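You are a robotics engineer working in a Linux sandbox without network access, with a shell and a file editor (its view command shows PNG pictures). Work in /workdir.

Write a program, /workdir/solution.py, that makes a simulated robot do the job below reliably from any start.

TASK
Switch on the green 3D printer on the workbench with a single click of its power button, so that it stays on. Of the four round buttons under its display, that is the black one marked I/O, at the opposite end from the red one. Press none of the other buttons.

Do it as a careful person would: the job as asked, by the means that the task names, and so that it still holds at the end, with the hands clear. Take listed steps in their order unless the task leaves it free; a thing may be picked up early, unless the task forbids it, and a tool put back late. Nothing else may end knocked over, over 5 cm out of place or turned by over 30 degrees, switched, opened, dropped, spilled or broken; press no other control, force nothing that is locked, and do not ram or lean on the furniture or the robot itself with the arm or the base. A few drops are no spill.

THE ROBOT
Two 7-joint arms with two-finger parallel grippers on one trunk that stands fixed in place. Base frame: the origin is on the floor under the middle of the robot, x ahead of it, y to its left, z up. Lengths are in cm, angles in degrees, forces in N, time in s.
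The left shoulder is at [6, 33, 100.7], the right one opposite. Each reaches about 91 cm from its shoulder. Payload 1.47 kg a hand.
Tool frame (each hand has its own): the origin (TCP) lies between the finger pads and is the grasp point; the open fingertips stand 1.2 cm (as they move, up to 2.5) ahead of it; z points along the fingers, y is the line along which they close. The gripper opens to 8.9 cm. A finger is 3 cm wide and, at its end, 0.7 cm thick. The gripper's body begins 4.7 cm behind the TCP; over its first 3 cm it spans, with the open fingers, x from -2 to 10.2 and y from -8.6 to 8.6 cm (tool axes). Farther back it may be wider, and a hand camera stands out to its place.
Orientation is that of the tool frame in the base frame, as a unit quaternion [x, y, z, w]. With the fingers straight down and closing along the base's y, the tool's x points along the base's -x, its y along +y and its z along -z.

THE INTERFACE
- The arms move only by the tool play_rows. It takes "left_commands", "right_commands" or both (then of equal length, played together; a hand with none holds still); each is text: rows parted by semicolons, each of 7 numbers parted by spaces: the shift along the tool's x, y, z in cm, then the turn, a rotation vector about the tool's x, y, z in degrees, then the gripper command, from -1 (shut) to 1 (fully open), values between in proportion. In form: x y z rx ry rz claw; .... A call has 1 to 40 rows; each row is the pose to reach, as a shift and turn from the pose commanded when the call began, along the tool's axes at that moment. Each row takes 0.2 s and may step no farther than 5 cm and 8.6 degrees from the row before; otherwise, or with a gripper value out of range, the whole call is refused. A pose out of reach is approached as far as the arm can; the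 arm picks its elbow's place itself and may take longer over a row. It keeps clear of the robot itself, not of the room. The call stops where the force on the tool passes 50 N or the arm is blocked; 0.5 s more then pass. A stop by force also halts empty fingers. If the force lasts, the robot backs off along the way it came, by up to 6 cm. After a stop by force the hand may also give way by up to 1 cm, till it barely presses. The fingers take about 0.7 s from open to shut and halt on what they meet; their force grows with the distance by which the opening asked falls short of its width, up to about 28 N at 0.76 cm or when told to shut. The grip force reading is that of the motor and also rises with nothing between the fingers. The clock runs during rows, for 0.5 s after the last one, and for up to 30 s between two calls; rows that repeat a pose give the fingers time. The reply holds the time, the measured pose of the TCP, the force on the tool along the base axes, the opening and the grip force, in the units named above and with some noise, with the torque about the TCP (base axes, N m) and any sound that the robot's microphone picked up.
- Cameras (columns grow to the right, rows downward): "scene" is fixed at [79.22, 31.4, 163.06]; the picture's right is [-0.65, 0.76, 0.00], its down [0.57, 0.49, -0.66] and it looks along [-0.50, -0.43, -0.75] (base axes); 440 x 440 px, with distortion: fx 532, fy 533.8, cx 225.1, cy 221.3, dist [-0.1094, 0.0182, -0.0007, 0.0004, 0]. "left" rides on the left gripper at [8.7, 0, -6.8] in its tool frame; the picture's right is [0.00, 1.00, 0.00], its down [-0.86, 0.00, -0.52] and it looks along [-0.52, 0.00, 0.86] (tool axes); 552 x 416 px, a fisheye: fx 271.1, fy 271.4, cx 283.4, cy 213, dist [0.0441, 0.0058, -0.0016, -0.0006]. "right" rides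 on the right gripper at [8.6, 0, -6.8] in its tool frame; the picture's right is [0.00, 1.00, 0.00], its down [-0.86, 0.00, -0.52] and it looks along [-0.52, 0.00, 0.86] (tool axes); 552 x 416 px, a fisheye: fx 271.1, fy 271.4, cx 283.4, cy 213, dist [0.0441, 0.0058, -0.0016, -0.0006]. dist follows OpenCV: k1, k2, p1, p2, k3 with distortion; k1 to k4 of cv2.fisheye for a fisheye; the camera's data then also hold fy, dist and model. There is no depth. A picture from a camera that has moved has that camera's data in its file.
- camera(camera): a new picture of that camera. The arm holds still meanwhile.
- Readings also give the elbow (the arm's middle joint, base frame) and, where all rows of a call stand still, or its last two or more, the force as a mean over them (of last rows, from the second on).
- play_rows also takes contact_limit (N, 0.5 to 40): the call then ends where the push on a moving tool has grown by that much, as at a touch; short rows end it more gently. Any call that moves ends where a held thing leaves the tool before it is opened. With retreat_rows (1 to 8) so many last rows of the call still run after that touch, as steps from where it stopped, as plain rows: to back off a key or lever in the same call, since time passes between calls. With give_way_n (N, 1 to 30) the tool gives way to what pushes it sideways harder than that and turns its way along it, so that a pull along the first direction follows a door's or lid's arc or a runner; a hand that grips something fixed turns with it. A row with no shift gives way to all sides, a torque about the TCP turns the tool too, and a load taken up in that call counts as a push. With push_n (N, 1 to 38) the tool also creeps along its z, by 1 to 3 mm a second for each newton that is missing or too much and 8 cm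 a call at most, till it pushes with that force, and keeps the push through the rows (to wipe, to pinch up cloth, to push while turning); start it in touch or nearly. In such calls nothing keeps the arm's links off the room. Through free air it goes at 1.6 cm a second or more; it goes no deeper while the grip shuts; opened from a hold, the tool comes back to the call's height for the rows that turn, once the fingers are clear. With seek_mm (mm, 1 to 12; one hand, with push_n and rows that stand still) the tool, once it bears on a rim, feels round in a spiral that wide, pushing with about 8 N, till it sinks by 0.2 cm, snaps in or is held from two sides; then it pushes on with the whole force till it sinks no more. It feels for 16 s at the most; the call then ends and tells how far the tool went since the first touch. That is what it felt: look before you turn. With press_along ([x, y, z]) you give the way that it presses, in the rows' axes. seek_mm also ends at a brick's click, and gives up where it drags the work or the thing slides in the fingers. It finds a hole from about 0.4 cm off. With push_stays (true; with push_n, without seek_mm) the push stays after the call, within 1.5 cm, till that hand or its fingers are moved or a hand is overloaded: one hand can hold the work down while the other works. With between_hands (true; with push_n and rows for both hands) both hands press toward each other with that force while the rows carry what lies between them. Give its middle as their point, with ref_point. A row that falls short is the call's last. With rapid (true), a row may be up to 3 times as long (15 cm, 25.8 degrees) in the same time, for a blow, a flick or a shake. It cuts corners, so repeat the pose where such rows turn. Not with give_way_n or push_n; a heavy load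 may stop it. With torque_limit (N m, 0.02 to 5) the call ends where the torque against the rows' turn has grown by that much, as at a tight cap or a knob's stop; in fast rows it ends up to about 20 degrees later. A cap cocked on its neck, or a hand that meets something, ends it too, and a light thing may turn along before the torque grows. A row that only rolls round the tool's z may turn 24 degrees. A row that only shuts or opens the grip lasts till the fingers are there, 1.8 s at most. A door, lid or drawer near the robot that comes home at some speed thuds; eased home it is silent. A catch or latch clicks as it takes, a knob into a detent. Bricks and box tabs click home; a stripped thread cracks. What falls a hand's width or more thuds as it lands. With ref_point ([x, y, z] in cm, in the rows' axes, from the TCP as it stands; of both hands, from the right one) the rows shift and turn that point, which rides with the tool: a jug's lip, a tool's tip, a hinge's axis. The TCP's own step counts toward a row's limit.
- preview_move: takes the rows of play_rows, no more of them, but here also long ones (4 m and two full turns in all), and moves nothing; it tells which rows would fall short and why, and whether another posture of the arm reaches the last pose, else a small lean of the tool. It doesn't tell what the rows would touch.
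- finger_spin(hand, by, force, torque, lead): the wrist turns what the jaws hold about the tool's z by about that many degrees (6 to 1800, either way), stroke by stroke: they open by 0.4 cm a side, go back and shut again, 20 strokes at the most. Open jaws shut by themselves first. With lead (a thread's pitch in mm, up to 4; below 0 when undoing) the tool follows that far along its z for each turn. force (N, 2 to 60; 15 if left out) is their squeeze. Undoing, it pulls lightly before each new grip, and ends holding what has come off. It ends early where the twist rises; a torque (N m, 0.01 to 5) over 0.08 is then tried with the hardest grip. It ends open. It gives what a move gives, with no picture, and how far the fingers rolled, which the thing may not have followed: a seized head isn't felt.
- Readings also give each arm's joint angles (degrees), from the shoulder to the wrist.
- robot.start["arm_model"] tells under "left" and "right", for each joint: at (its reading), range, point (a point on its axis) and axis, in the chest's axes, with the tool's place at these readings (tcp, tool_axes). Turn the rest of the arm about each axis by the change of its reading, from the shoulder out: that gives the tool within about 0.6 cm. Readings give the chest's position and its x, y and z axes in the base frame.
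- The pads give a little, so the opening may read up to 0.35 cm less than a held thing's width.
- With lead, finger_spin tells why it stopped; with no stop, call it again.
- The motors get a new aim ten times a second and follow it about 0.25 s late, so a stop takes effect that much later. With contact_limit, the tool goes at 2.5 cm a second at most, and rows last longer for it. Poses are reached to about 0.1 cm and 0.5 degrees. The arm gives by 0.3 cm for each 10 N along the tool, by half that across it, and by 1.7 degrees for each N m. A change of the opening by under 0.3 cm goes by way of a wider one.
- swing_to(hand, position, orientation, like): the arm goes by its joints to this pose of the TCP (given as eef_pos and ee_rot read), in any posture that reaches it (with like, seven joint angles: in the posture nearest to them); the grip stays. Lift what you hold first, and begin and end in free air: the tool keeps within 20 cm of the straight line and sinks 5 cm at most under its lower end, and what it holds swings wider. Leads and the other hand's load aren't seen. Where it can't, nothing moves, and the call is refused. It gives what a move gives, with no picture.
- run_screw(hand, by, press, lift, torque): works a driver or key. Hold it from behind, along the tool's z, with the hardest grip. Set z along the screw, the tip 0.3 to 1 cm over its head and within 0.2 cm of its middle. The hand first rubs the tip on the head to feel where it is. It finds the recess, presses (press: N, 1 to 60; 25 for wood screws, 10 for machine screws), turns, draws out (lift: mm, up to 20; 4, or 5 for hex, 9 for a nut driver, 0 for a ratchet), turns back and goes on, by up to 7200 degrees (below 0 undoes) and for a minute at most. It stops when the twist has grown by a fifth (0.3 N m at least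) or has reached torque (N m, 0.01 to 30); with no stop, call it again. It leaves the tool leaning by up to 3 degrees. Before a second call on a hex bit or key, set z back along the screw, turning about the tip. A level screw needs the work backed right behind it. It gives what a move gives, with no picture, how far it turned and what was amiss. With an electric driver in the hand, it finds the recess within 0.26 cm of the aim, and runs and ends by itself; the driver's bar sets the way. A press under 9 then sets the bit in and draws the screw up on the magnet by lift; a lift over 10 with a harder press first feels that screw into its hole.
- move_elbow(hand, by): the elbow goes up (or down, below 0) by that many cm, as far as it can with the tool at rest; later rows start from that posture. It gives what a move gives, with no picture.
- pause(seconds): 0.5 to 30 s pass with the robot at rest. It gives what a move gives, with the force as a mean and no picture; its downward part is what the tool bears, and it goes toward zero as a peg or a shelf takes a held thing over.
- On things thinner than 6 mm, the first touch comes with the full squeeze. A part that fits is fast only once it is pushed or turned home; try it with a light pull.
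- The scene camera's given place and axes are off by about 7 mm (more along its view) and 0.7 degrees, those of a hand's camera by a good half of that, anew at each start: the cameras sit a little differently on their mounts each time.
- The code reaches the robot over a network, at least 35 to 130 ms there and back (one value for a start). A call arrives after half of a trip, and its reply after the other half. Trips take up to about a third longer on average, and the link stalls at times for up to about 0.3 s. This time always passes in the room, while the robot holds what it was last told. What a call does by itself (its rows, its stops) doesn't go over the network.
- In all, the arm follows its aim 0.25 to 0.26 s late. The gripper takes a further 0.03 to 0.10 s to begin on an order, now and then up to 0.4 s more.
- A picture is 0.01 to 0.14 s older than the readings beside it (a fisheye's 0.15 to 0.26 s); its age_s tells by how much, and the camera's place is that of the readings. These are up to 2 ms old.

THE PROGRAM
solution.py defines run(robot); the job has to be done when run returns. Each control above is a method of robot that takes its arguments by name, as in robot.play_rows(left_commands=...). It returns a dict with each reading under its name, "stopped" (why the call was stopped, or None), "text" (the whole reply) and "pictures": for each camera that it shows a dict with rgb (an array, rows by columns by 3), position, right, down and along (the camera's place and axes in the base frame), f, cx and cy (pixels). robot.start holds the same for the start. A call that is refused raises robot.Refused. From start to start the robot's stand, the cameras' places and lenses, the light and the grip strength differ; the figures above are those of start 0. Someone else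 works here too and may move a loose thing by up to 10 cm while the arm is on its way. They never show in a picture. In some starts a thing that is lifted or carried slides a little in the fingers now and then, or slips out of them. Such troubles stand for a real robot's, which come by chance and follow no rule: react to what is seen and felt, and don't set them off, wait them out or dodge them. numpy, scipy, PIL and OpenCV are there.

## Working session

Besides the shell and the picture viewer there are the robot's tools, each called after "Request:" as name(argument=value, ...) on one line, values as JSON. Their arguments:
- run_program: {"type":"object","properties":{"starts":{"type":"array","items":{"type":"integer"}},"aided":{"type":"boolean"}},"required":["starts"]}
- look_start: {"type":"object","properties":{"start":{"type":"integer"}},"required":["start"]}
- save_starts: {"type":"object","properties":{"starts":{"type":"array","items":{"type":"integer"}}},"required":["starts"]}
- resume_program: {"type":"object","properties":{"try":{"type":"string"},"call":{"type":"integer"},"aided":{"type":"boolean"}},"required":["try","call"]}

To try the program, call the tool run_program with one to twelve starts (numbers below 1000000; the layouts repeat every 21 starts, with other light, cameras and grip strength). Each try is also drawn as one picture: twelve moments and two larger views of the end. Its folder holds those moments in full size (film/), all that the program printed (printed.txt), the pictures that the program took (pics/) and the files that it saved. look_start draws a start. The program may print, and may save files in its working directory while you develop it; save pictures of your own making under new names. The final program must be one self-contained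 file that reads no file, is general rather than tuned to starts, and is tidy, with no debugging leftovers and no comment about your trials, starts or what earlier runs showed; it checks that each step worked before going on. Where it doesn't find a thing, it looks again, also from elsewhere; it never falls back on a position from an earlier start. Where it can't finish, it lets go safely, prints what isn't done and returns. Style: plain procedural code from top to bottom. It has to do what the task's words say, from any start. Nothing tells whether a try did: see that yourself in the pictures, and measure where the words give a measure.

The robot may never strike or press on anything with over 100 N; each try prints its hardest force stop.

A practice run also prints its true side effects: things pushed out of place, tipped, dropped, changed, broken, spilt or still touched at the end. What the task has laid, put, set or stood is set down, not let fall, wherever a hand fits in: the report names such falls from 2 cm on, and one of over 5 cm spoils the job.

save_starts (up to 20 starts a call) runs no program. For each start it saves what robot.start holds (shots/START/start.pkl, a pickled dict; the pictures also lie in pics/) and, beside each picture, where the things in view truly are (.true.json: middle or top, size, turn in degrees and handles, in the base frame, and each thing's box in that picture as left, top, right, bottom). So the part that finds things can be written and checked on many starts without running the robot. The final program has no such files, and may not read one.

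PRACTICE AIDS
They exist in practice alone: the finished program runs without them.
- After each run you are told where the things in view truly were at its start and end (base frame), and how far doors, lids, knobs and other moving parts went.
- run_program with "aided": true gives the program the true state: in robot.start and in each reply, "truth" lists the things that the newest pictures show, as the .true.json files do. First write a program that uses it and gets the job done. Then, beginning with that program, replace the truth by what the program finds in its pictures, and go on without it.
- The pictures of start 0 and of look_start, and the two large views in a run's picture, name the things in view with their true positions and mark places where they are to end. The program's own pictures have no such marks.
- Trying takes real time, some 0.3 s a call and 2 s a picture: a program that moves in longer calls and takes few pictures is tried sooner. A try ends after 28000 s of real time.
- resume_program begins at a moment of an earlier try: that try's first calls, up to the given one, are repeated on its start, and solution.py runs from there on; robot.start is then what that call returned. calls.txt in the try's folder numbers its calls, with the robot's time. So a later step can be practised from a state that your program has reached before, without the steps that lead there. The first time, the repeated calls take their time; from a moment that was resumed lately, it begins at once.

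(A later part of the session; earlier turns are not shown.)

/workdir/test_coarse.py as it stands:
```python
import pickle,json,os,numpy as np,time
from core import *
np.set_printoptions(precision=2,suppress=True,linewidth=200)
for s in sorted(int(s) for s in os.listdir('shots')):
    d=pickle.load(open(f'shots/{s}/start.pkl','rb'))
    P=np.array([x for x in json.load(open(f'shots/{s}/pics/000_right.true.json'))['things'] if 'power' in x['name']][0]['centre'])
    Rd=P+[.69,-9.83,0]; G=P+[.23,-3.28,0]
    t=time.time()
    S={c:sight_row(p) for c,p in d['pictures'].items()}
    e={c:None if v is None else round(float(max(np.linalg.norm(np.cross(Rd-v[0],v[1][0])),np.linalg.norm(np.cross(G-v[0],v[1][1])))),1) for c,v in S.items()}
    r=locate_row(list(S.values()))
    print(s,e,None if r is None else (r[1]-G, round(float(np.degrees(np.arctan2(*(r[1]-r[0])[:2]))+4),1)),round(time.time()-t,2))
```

View /workdir/pics/a.png

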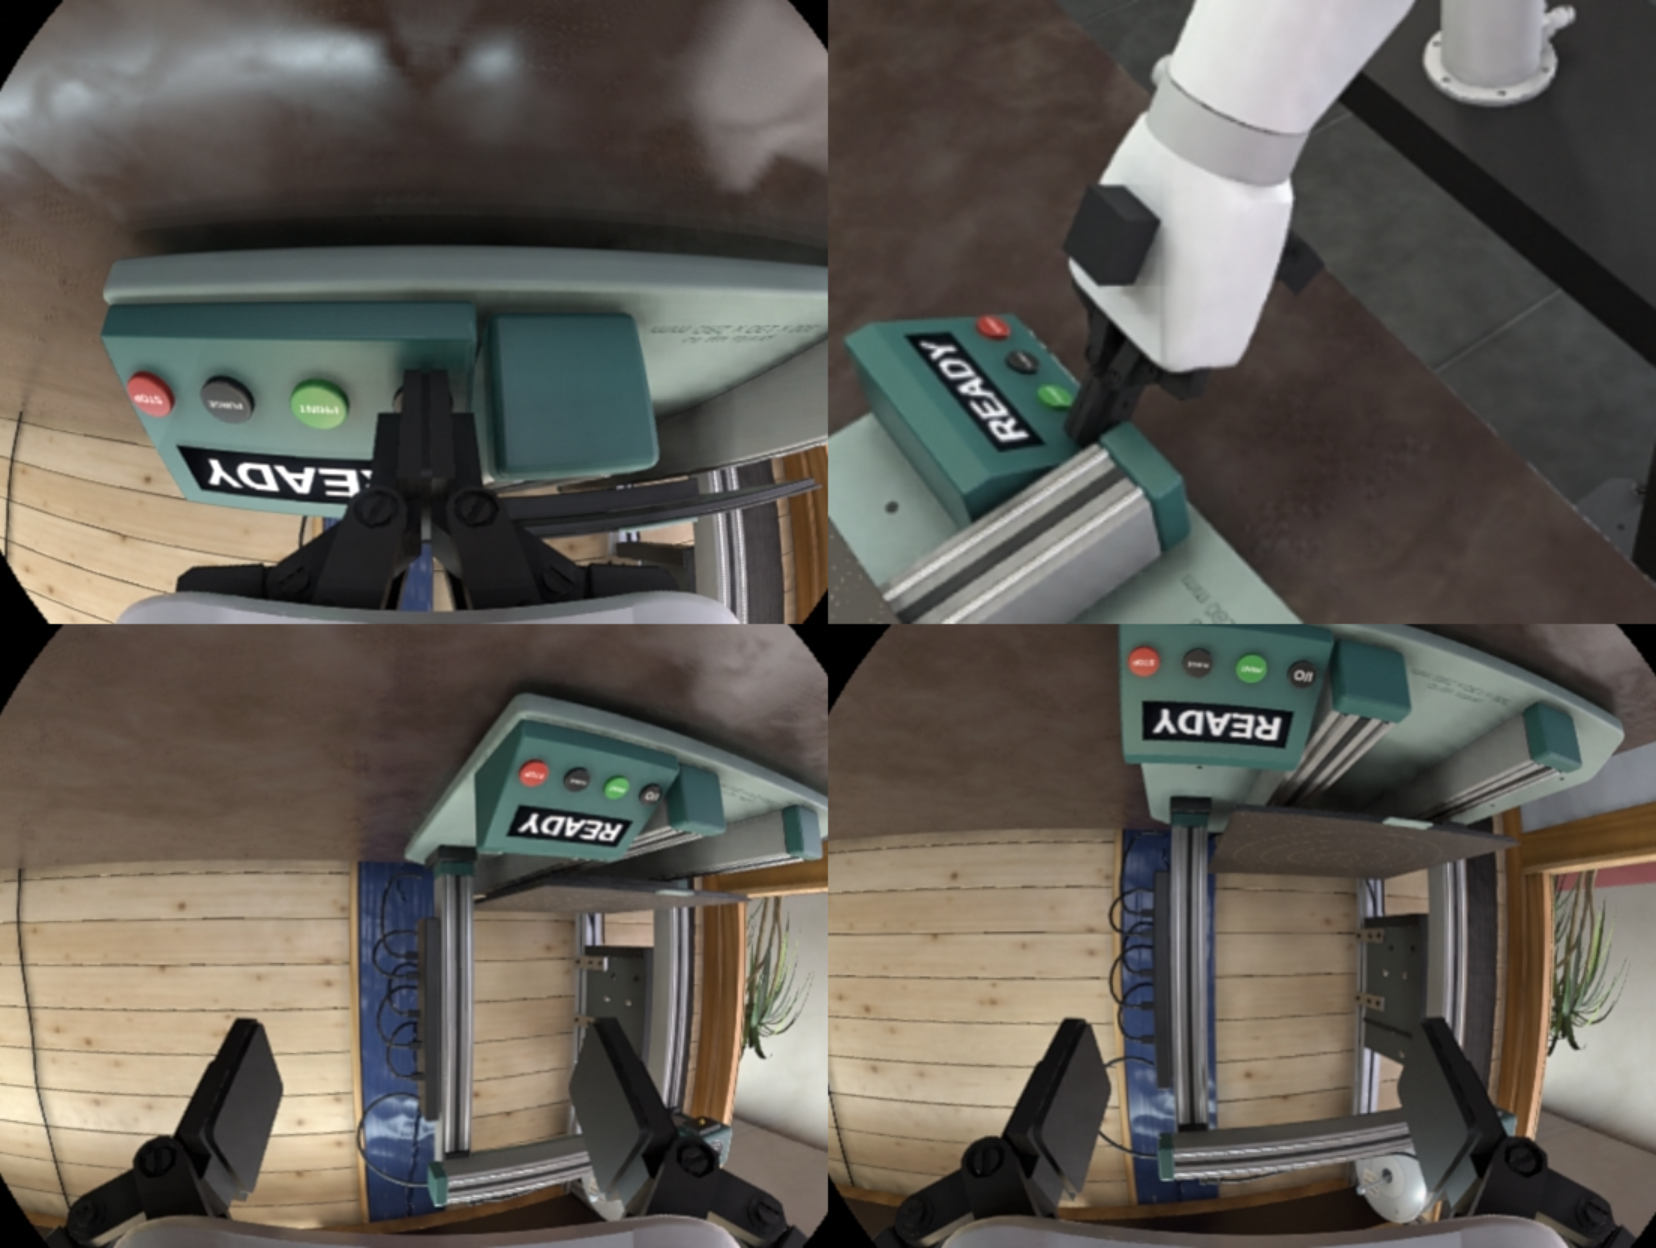

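```bash
cd /workdir; cat > core.py <<'E'
"""Switch on the 3D printer with one click of its I/O button.

The row of buttons (red, dark, green, I/O) is found by its colours, measured
from close by with the right hand's camera, and the last button is pressed
with the shut fingertips. The display tells whether the printer is on.
Lengths are in cm, angles in degrees, forces in N.
"""
import itertools

import cv2
import numpy as np
from scipy.ndimage import map_coordinates
from scipy.optimize import least_squares
from scipy.spatial.transform import Rotation

OPEN, SHUT = 1, -1
RED, GREEN, POWER = 0, 2, 3  # of a console's points: four buttons, four display corners
UP = np.array([0.0, 0.0, 1.0])

TIP_AHEAD = 2.5      # shut fingertips ahead of the TCP
HOVER_GAP = 1.5      # fingertips to the button's middle when the press begins
PRESS_BEYOND = 1.0   # the farthest that the fingertips aim past that middle
PRESS_STEP = 0.1     # per row
PRESS_FORCE = 6.0    # ends the press
GUARD_FORCE = 4.0    # ends the approach at an unplanned touch
HAND_CLEARANCE = 24  # sideways room between the idle hand and the button

RED_LEVELS = (0.08, 0.14, 0.22)
GREEN_LEVELS = (0.05, 0.09, 0.13)
FLAT_SCALE = 20      # pixels per cm of the flattened console picture
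FLAT_HALF = 10       # that picture reaches this far from the row's middle

# Search views: shift and turn of the hand from its first pose, in base axes.
SEARCH_VIEWS = [((4, -8, 3), (0, -15, 0)),
                ((10, 0, 2), (0, -15, 0)),
                ((2, -4, 10), (0, -20, 10)),
                ((6, -16, 6), (0, -20, -20)),
                ((4, -22, 10), (0, -25, 0))]
# Close views: the tool's turn from the console's frame, and where the middle
# of the button row then lies in the tool frame. The differing turns reveal
# how the camera sits on its mount.
CLOSE_VIEWS = [((0, -4, 15), (7, 1, 12)),
               ((0, 0, 55), (5, 3, 11)),
               ((0, 12, 12), (2, -4, 11)),
               ((0, -10, 0), (6, 5, 10)),
               ((0, 8, 40), (6, -2, 11)),
               ((0, 0, 5), (2, 2, 11)),
               ((0, 12, 20), (7, 4, 13))]
VIEWS_NEEDED = 4
# Check views: where the power button lies in the tool frame.
CHECK_VIEWS = [(5, 0, 10), (6, 4, 11), (2, 3, 14)]


# ---------------------------------------------------------------- geometry

def unit(v):
    return v / np.linalg.norm(v, axis=-1, keepdims=True)


def turn(degrees):
    return Rotation.from_rotvec(np.array(degrees, float), degrees=True).as_matrix()


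def camera_axes(pic):
    return np.column_stack([pic["right"], pic["down"], pic["along"]])


def remounted(pic, mount):
    """The picture with its camera's pose corrected by a shift and a turn in its own axes."""
    axes = camera_axes(pic)
    right, down, along = (axes @ turn(mount[3:])).T
    return dict(pic, position=pic["position"] + axes @ mount[:3],
                right=right, down=down, along=along)


def lens(pic):
    matrix = np.array([[pic["f"], 0, pic["cx"]],
                       [0, pic.get("fy", pic["f"]), pic["cy"]],
                       [0, 0, 1.0]])
    return matrix, np.array(pic.get("dist", np.zeros(4)), float)


def rays(pic, pixels):
    """Base frame directions of the lines of sight through these pixels."""
    model = cv2.fisheye if pic.get("model") == "fisheye" else cv2
    pixels = np.array(pixels, float).reshape(-1, 1, 2)
    flat = model.undistortPoints(pixels, *lens(pic)).reshape(-1, 2)
    return unit(np.c_[flat, np.ones(len(flat))] @ camera_axes(pic).T)


def project(pic, points):
    """Pixels at which these base frame points show."""
    model = cv2.fisheye if pic.get("model") == "fisheye" else cv2
    local = (points.reshape(-1, 3) - pic["position"]) @ camera_axes(pic)
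    local[:, 2] = np.maximum(local[:, 2], 1e-3)
    pixels = model.projectPoints(local[:, None], np.zeros(3), np.zeros(3), *lens(pic))[0]
    return pixels.reshape(*points.shape[:-1], 2)


def sight_errors(pic, pixels, points):
    """Vectors as long as the distances of the points from the pixels' lines of sight."""
    return np.cross(points - pic["position"], rays(pic, pixels))


def intersect(origins, directions):
    """The point nearest to all these lines, and its largest distance from one."""
    across = [np.eye(3) - np.outer(d, d) for d in directions]
    pull = sum(a @ o for a, o in zip(across, origins))
    point = np.linalg.lstsq(sum(across), pull, rcond=None)[0]
    return point, max(np.linalg.norm(a @ (point - o)) for a, o in zip(across, origins))


def console_frame(along_row, inward):
    """Tool axes square to the console: x down its slope, y along the row, z into it."""
    y = unit(along_row) * np.sign(along_row @ np.cross(UP, inward))
    z = unit(inward - (inward @ y) * y)
    return np.column_stack([np.cross(y, z), y, z])


# ------------------------------------------------- finding the row from afar

def sample(image, pixels):
    return map_coordinates(image, [pixels[..., 1], pixels[..., 0]], order=1, mode="nearest")


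def colour_maps(rgb):
    """How red, green and teal each pixel is, whatever its brightness."""
    r, g, b = cv2.split(cv2.GaussianBlur(rgb.astype(np.float32), (0, 0), 0.8))
    total = r + g + b + 30
    return ((r - np.maximum(g, b)) / total, (g - np.maximum(r, b)) / total,
            ((g + b) / 2 - r) / total)


def spots(strength, levels):
    """Middle and diameter of each compact spot that stands out of a colour map."""
    found = []
    for level in levels:
        mask = cv2.morphologyEx((strength > level).astype(np.uint8), cv2.MORPH_CLOSE,
                                np.ones((3, 3), np.uint8))
        _, _, stats, middles = cv2.connectedComponentsWithStats(mask)
        for (_, _, w, h, area), middle in zip(stats[1:], middles[1:]):
            if area >= 8 and area > 0.4 * w * h and max(w, h) < min(70, 3.5 * min(w, h)):
                found.append((middle, max(w, h)))
    return found


def sight_row(pic):
    """The camera's place and its lines of sight to the red and green button, or None.

    They count only with teal panel between the buttons and a colourless
    button both midway between the two and one place beyond the green.
    """
    red, green, teal = colour_maps(pic["rgb"])
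    best, best_score = None, 0.02
    for (a, size_a), (b, size_b) in itertools.product(spots(red, RED_LEVELS),
                                                      spots(green, GREEN_LEVELS)):
        spacing = np.linalg.norm(b - a) / max(size_a, size_b)
        if not (2 < spacing < 7 and 0.5 < size_a / size_b < 2):
            continue
        gaps = a + np.outer([0.25, 0.75, 1.25], b - a)
        others = a + np.outer([0.5, 1.5], b - a)
        if sample(green, gaps).max() > 0.08 or sample(teal, gaps).min() < 0:
            continue
        score = sample(teal, gaps).min() - sample(teal, others).max()
        if score > best_score:
            best, best_score = (a, b), score
    return None if best is None else (np.array(pic["position"]), rays(pic, best))


def locate_row(sightings):
    """Red and green button from the two sightings that agree best, or None."""
    best, best_doubt = None, np.inf
    for (o1, d1), (o2, d2) in itertools.combinations(filter(None, sightings), 2):
        parallax = np.linalg.norm(np.cross(d1[0], d2[0]))
        (red, miss_red), (green, miss_green) = (intersect([o1, o2], d) for d in zip(d1, d2))
        miss, span = max(miss_red, miss_green), green - red
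        if (parallax < 0.12 or miss > 2 or not 3 < np.linalg.norm(span) < 12
                or abs(unit(span)[2]) > 0.3 or (red - o1) @ d1[0] < 0):
            continue
        doubt = (miss + 1) / parallax
        if doubt < best_doubt:
            best, best_doubt = (red, green), doubt
    return best


# ----------------------------------------------- measuring it from close by

def flat_to_base(pixels, middle, frame):
    """Base frame points of pixels of the flattened picture."""
    offset = np.asarray(pixels, float) / FLAT_SCALE - FLAT_HALF
    return middle + offset[..., :1] * frame[:, 1] + offset[..., 1:] * frame[:, 0]


def flatten(pic, middle, frame):
    """The picture as it falls on the console's plane: the row runs across it."""
    side = np.arange(2 * FLAT_HALF * FLAT_SCALE)
    grid = np.dstack(np.meshgrid(side, side))
    source = project(pic, flat_to_base(grid, middle, frame)).astype(np.float32)
    return cv2.remap(pic["rgb"], source, None, cv2.INTER_LINEAR).astype(np.float32)


def button_middle(flat, guess, pitch):
    """Middle of the round outline near this pixel, or None if there is none."""
    angles = np.linspace(0, 2 * np.pi, 48, endpoint=False)
    spokes = np.c_[np.cos(angles), np.sin(angles)]
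    oval = np.c_[np.ones(len(angles)), spokes, np.cos(2 * angles), np.sin(2 * angles)]
    radii = np.linspace(0.14, 0.42, 40) * pitch
    smooth = cv2.GaussianBlur(flat, (0, 0), 1.0)
    panel = (smooth[..., 2] - smooth[..., 0]) / (smooth.sum(axis=2) + 30)
    panel -= np.maximum(colour_maps(flat)[1], 0)

    # Begin where a disc is best ringed by the panel's colour, then fit its rim.
    shifts = np.linspace(-0.25, 0.25, 15) * pitch
    nearby = guess + np.dstack(np.meshgrid(shifts, shifts)).reshape(-1, 1, 2)
    contrast = (sample(panel, nearby + 0.35 * pitch * spokes)
                - sample(panel, nearby + 0.2 * pitch * spokes))
    middle = nearby[np.argmax(np.clip(contrast, -0.1, 0.1).mean(axis=1)), 0]
    for _ in range(2):
        rise = np.gradient(sample(panel, middle + spokes[:, None] * radii[:, None]), axis=1)
        rim = radii[np.argmax(rise, axis=1)]
        fit = least_squares(lambda c: oval @ c - rim, [np.median(rim), 0, 0, 0, 0],
                            loss="cauchy", f_scale=0.01 * pitch)
        middle = middle + fit.x[1:3]
    is_round = np.mean(np.abs(fit.fun) < 0.03 * pitch) > 0.65
    return middle if is_round and 0.18 < fit.x[0] / pitch < 0.38 else None


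def display_corners(flat, row_middle, pitch):
    """Corners of the black display above the buttons, or None."""
    value = cv2.GaussianBlur(flat.max(axis=2), (0, 0), 1.0)
    panel = np.median(sample(value, row_middle + np.outer([-1, 0, 1], [pitch, 0])))
    dark = (value < 0.5 * panel).astype(np.uint8)
    for outline in cv2.findContours(dark, cv2.RETR_LIST, cv2.CHAIN_APPROX_NONE)[0]:
        hull = cv2.convexHull(outline)
        quad = cv2.approxPolyDP(hull, 0.15 * pitch, True)[:, 0].astype(float)
        offset = (quad.mean(axis=0) - row_middle) / pitch
        if (len(quad) != 4 or not 1 < cv2.contourArea(hull) / pitch ** 2 < 5
                or abs(offset[0]) > 0.7 or not -2 < offset[1] < -0.5):
            continue
        points, edges = outline[:, 0].astype(np.float32), []
        for a, b in zip(quad, np.roll(quad, -1, axis=0)):
            way = unit(b - a)
            share = (points - a) @ way / np.linalg.norm(b - a)
            near = np.abs((points - a) @ [-way[1], way[0]]) < 0.1 * pitch
            edge = points[near & (share > 0.1) & (share < 0.9)]
            if len(edge) < 10:
                return None
            vx, vy, x, y = cv2.fitLine(edge, cv2.DIST_HUBER, 0, 0.01, 0.01).ravel()
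            edges.append([-vy, vx, vy * x - vx * y])
        corners = np.cross(edges, np.roll(edges, -1, axis=0))
        corners = corners[:, :2] / corners[:, 2:]
        spread = corners - corners.mean(axis=0)
        return corners[np.argsort(np.arctan2(spread[:, 1], spread[:, 0]))]
    return None


def console_pixels(pic, middle, frame):
    """Pixels of the buttons and display corners of a console near that plane, or None."""
    sighting = sight_row(pic)
    if sighting is None:
        return None
    origin, directions = sighting
    depth = ((middle - origin) @ frame[:, 2]) / (directions @ frame[:, 2])
    red, green = origin + directions * depth[:, None]
    middle = red + 0.75 * (green - red)
    step = (green - red) / 2 @ frame[:, [1, 0]] * FLAT_SCALE
    pitch = np.linalg.norm(step)
    centre = np.full(2, FLAT_HALF * FLAT_SCALE)

    flat = flatten(pic, middle, frame)
    buttons = [button_middle(flat, centre + (k - 1.5) * step, pitch) for k in range(4)]
    corners = display_corners(flat, centre, pitch)
    if corners is None or any(b is None for b in buttons):
        return None
    return project(pic, flat_to_base(np.vstack([buttons, corners]), middle, frame))


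def fit_console(views):
    """Solve for the console's points and the camera's mounting error together.

    Each view is a picture with the points' pixels in it. Gives None unless
    the views agree on four evenly spaced buttons in a line.
    """
    def errors(x):
        return np.array([sight_errors(remounted(pic, x[:6]), pixels, x[6:].reshape(-1, 3))
                         for pic, pixels in views])

    origins = [pic["position"] for pic, _ in views]
    directions = np.stack([rays(pic, pixels) for pic, pixels in views], axis=1)
    first = np.ravel([intersect(origins, d)[0] for d in directions])
    sight_spread, mount_spread = 0.03, 0.5
    fit = least_squares(lambda x: np.r_[errors(x).ravel() / sight_spread, x[:6] / mount_spread],
                        np.r_[np.zeros(6), first], loss="soft_l1", max_nfev=40).x
    mount, points = fit[:6], fit[6:].reshape(-1, 3)
    steps = np.diff(points[:4], axis=0)
    if (np.linalg.norm(errors(fit), axis=2).max() > 0.2 or np.abs(mount).max() > 2.5
            or np.abs(steps - steps.mean(axis=0)).max() > 0.3):
        return None
    normal = np.linalg.svd(points[4:] - points[4:].mean(axis=0))[2][2]
    inward = normal * np.sign(normal @ (points[POWER] - origins[0]))
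    return {"points": points, "mount": mount,
            "frame": console_frame(points[POWER] - points[RED], inward)}


def is_in_place(pic, points):
    """Whether the red or the green button (glare may hide one) shows where it was measured."""
    red, green, _ = colour_maps(pic["rgb"])
    seen = {RED: spots(red, RED_LEVELS), GREEN: spots(green, GREEN_LEVELS)}
    return any(size > 12 and np.linalg.norm(sight_errors(pic, pixel, points[button])) < 0.4
               for button in seen for pixel, size in seen[button])


def is_lit(pic, points):
    """Whether there is bright writing on the display."""
    corners = points[4:]
    u, v = np.meshgrid(np.linspace(0.1, 0.9, 60), np.linspace(0.2, 0.8, 12))
    inside = (corners[0] + u[..., None] * (corners[1] - corners[0])
              + v[..., None] * (corners[3] - corners[0]))
    value = pic["rgb"].max(axis=2).astype(float)
    panel = np.median(sample(value, project(pic, (points[:3] + points[1:4]) / 2)))
    return np.mean(sample(value, project(pic, inside)) > 0.6 * panel) > 0.08


# ------------------------------------------------------------------ moving

def pose(reading, hand="right"):
    return (np.array(reading[hand + "_eef_pos"]),
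            Rotation.from_quat(reading[hand + "_ee_rot"]).as_matrix())


def play(robot, state, hand, rows, **options):
    """Play rows; state then holds the newest readings."""
    text = "; ".join(" ".join(f"{v:.4f}" for v in row) for row in rows)
    reply = robot.play_rows(**{hand + "_commands": text}, **options)
    state.clear()
    state.update(reply)


def move(robot, state, position, axes, claw, hand="right", **options):
    """Go straight to a pose and come to rest; tells whether the hand got there."""
    here, facing = pose(state, hand)
    shift = facing.T @ (position - here)
    rotation = Rotation.from_matrix(facing.T @ axes).as_rotvec(degrees=True)
    count = min(int(max(np.linalg.norm(shift) / 2, np.linalg.norm(rotation) / 5)) + 2, 38)
    shares = np.r_[(1 - np.cos(np.linspace(0, np.pi, count + 1)[1:])) / 2, 1, 1]
    play(robot, state, hand, [[*(s * shift), *(s * rotation), claw] for s in shares], **options)
    if state["stopped"]:
        raise RuntimeError(f"the {hand} arm was stopped on its way ({state['stopped']})")
    here, facing = pose(state, hand)
    return (np.linalg.norm(position - here) < 1
            and Rotation.from_matrix(facing.T @ axes).magnitude() < np.radians(3))


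def back_off(robot, state):
    """Draw the right hand 8 cm straight back, with its fingers as they are."""
    claw = SHUT if state["right_grip_width"] < 1 else OPEN
    play(robot, state, "right", [[0, 0, -z, 0, 0, 0, claw] for z in range(1, 9)])


def take_picture(robot, camera="right"):
    return robot.camera(camera=camera)["pictures"][camera]


# ------------------------------------------------------------------- steps

def find_row(robot, state, pictures):
    """Rough places of the red and green button, looking from elsewhere if need be."""
    sightings = [sight_row(pic) for pic in pictures]
    row = locate_row(sightings)
    home, facing = pose(robot.start)
    for shift, rotation in SEARCH_VIEWS:
        if row is not None:
            break
        move(robot, state, home + shift, turn(rotation) @ facing, OPEN)
        sightings += [sight_row(take_picture(robot, name)) for name in ("right", "scene")]
        row = locate_row(sightings)
    if row is None:
        raise RuntimeError("its buttons were not found")
    return row


def clear_left_hand(robot, state, power):
    """Move the idle hand aside, no farther out than its elbow, to give the right one room."""
    here, facing = pose(state, "left")
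    lacking = min(power[1] + HAND_CLEARANCE, state["left_elbow"][1]) - here[1]
    if lacking > 1 and not move(robot, state, here + [0, lacking, 0], facing, OPEN, "left"):
        raise RuntimeError("the left hand could not make room")


def measure_console(robot, state, red, green):
    """The console as measured from several close views, or None."""
    middle = red + 0.75 * (green - red)
    along_row = (green - red) * [1, 1, 0]
    ahead = unit(np.cross(along_row, UP))
    ahead *= np.sign(ahead @ middle)
    frame = console_frame(along_row, 0.6 * ahead - UP)  # from in front and above
    views = []
    for rotation, place in CLOSE_VIEWS:
        axes = frame @ turn(rotation)
        move(robot, state, middle - axes @ place, axes, OPEN)
        pic = take_picture(robot)
        pixels = console_pixels(pic, middle, frame)
        if pixels is None:
            continue
        for others in itertools.combinations(reversed(views), VIEWS_NEEDED - 1):
            console = fit_console([(pic, pixels), *others])
            if console is not None:
                return console
        views.append((pic, pixels))
    return None


def check_view(robot, state, console):
    """A fresh picture that shows the console in its measured place, or None."""
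    points, frame = console["points"], console["frame"]
    for place in CHECK_VIEWS:
        move(robot, state, points[POWER] - frame @ place, frame, SHUT)
        pic = remounted(take_picture(robot), console["mount"])
        if is_in_place(pic, points):
            return pic
    return None


def hover_over_power(robot, state, console):
    """Set the shut fingertips just over the button; tells whether the console is still there."""
    points, frame = console["points"], console["frame"]
    hover = points[POWER] - (TIP_AHEAD + HOVER_GAP) * frame[:, 2]
    move(robot, state, hover - 2 * frame[:, 2], frame, SHUT, contact_limit=GUARD_FORCE)
    if state["right_grip_width"] > 0.3:
        raise RuntimeError("the fingers did not shut")
    for allowed in (0.2, 0.25, 0.45):
        arrived = move(robot, state, hover, frame, SHUT, contact_limit=GUARD_FORCE)
        if arrived and np.linalg.norm(pose(state)[0] - hover) < allowed:
            return is_in_place(remounted(take_picture(robot), console["mount"]), points)
    raise RuntimeError("the fingertips could not be set over the power button")


def press(robot, state):
    """Press ahead once, gently, and let go in the same stroke; tells whether it clicked."""
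    way_in = np.arange(PRESS_STEP, HOVER_GAP + PRESS_BEYOND, PRESS_STEP)
    way_out = way_in[-1] - np.array([0.7, 1.5, 2.5, 3.5])
    play(robot, state, "right", [[0, 0, z, 0, 0, 0, SHUT] for z in np.r_[way_in, way_out]],
         contact_limit=PRESS_FORCE, retreat_rows=len(way_out))
    clicked = "click" in str(state.get("heard", ""))
    if state["stopped"]:
        back_off(robot, state)
    return clicked


def switch_on(robot, state):
    """Find, measure, press and check; begin anew only while nothing has clicked."""
    pictures = list(robot.start["pictures"].values())
    for attempt in range(3):
        if attempt:
            back_off(robot, state)
            move(robot, state, *pose(robot.start), OPEN)
            pictures = [take_picture(robot, name) for name in robot.start["pictures"]]

        red, green = find_row(robot, state, pictures)
        clear_left_hand(robot, state, red + 1.5 * (green - red))
        console = measure_console(robot, state, red, green)
        if console is None:
            print("The close views don't agree on the buttons.")
            continue

        before = check_view(robot, state, console)
        if before is not None and is_lit(before, console["points"]):
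            return
        if before is None or not hover_over_power(robot, state, console):
            print("The buttons don't show where they were measured.")
            continue

        clicked = press(robot, state)
        robot.pause(seconds=1)
        after = check_view(robot, state, console)
        if after is None:
            raise RuntimeError("its display could not be read after the press")
        if is_lit(after, console["points"]):
            return
        if clicked:
            raise RuntimeError("the button clicked but the display stays dark")
        print("The press gave no click, and the display is dark.")
    raise RuntimeError("its power button was not clicked")


def run(robot):
    state = dict(robot.start)
    try:
        switch_on(robot, state)
        print("Done: the display is lit, the printer is on.")
    except (RuntimeError, robot.Refused) as reason:
        print(f"Not done: the printer is not known to be on, as {reason}.")
    try:
        back_off(robot, state)
    except robot.Refused as reason:
        print(f"Not done: the hand could not draw back ({reason}).")
E
cat > wrap.py <<'E'


# ---- development wrapper
import pickle
np.set_printoptions(precision=2, suppress=True, linewidth=200)
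LOG=[]
_read=console_pixels
def console_pixels(pic,middle,frame):
    v=_read(pic,middle,frame); LOG.append((pic,middle,frame))
    if v is None: print('VIEW FAILED',len(LOG))
    return v
_fit=fit_console
def fit_console(views):
    c=_fit(views)
    print('fit',None if c is None else (c['points'][POWER],c['frame'][:,2],c['mount'])); return c
_inp=is_in_place
def is_in_place(pic,points):
    red, green, _ = colour_maps(pic["rgb"])
    seen = {RED: spots(red, RED_LEVELS), GREEN: spots(green, GREEN_LEVELS)}
    print('inplace',[round(float(min([9]+[np.linalg.norm(sight_errors(pic, p, points[b])) for p,s in seen[b] if s>12])),2) for b in seen],end=' ')
    return _inp(pic,points)
_play=play
def play(robot,state,hand,rows,**o):
    if 'retreat_rows' in o: print('hover',state['right_eef_pos'])
    _play(robot,state,hand,rows,**o)
    if 'retreat_rows' in o or state.get('heard') or state['stopped']: print([l for l in state['text'].split('\n') if not l.startswith(('left','chest','right'))])
_move=move
def move(*a,**k):
    ok=_move(*a,**k)
    if not ok: print('  FELL SHORT',a[2],a[1]['right_eef_pos'],a[1]['right_joint angles'])
    return ok
_run=run
def run(robot):
    try: _run(robot)
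    finally: pickle.dump(LOG,open('log.pkl','wb'))
E
cat core.py wrap.py > solution.py; python -m pyflakes core.py 2>&1 | head -3; python test_coarse.py | awk '/None 0\.|[0-9][0-9]\.[0-9][,}]|: [3-9]\./'
```

```text
python3.13: No module named pyflakes
17 {'scene': None, 'right': 1.2, 'left': None} None 0.02
38 {'scene': None, 'right': 0.8, 'left': None} None 0.02
45 {'scene': None, 'right': 0.3, 'left': None} None 0.02
60 {'scene': None, 'right': 0.6, 'left': None} None 0.02
```

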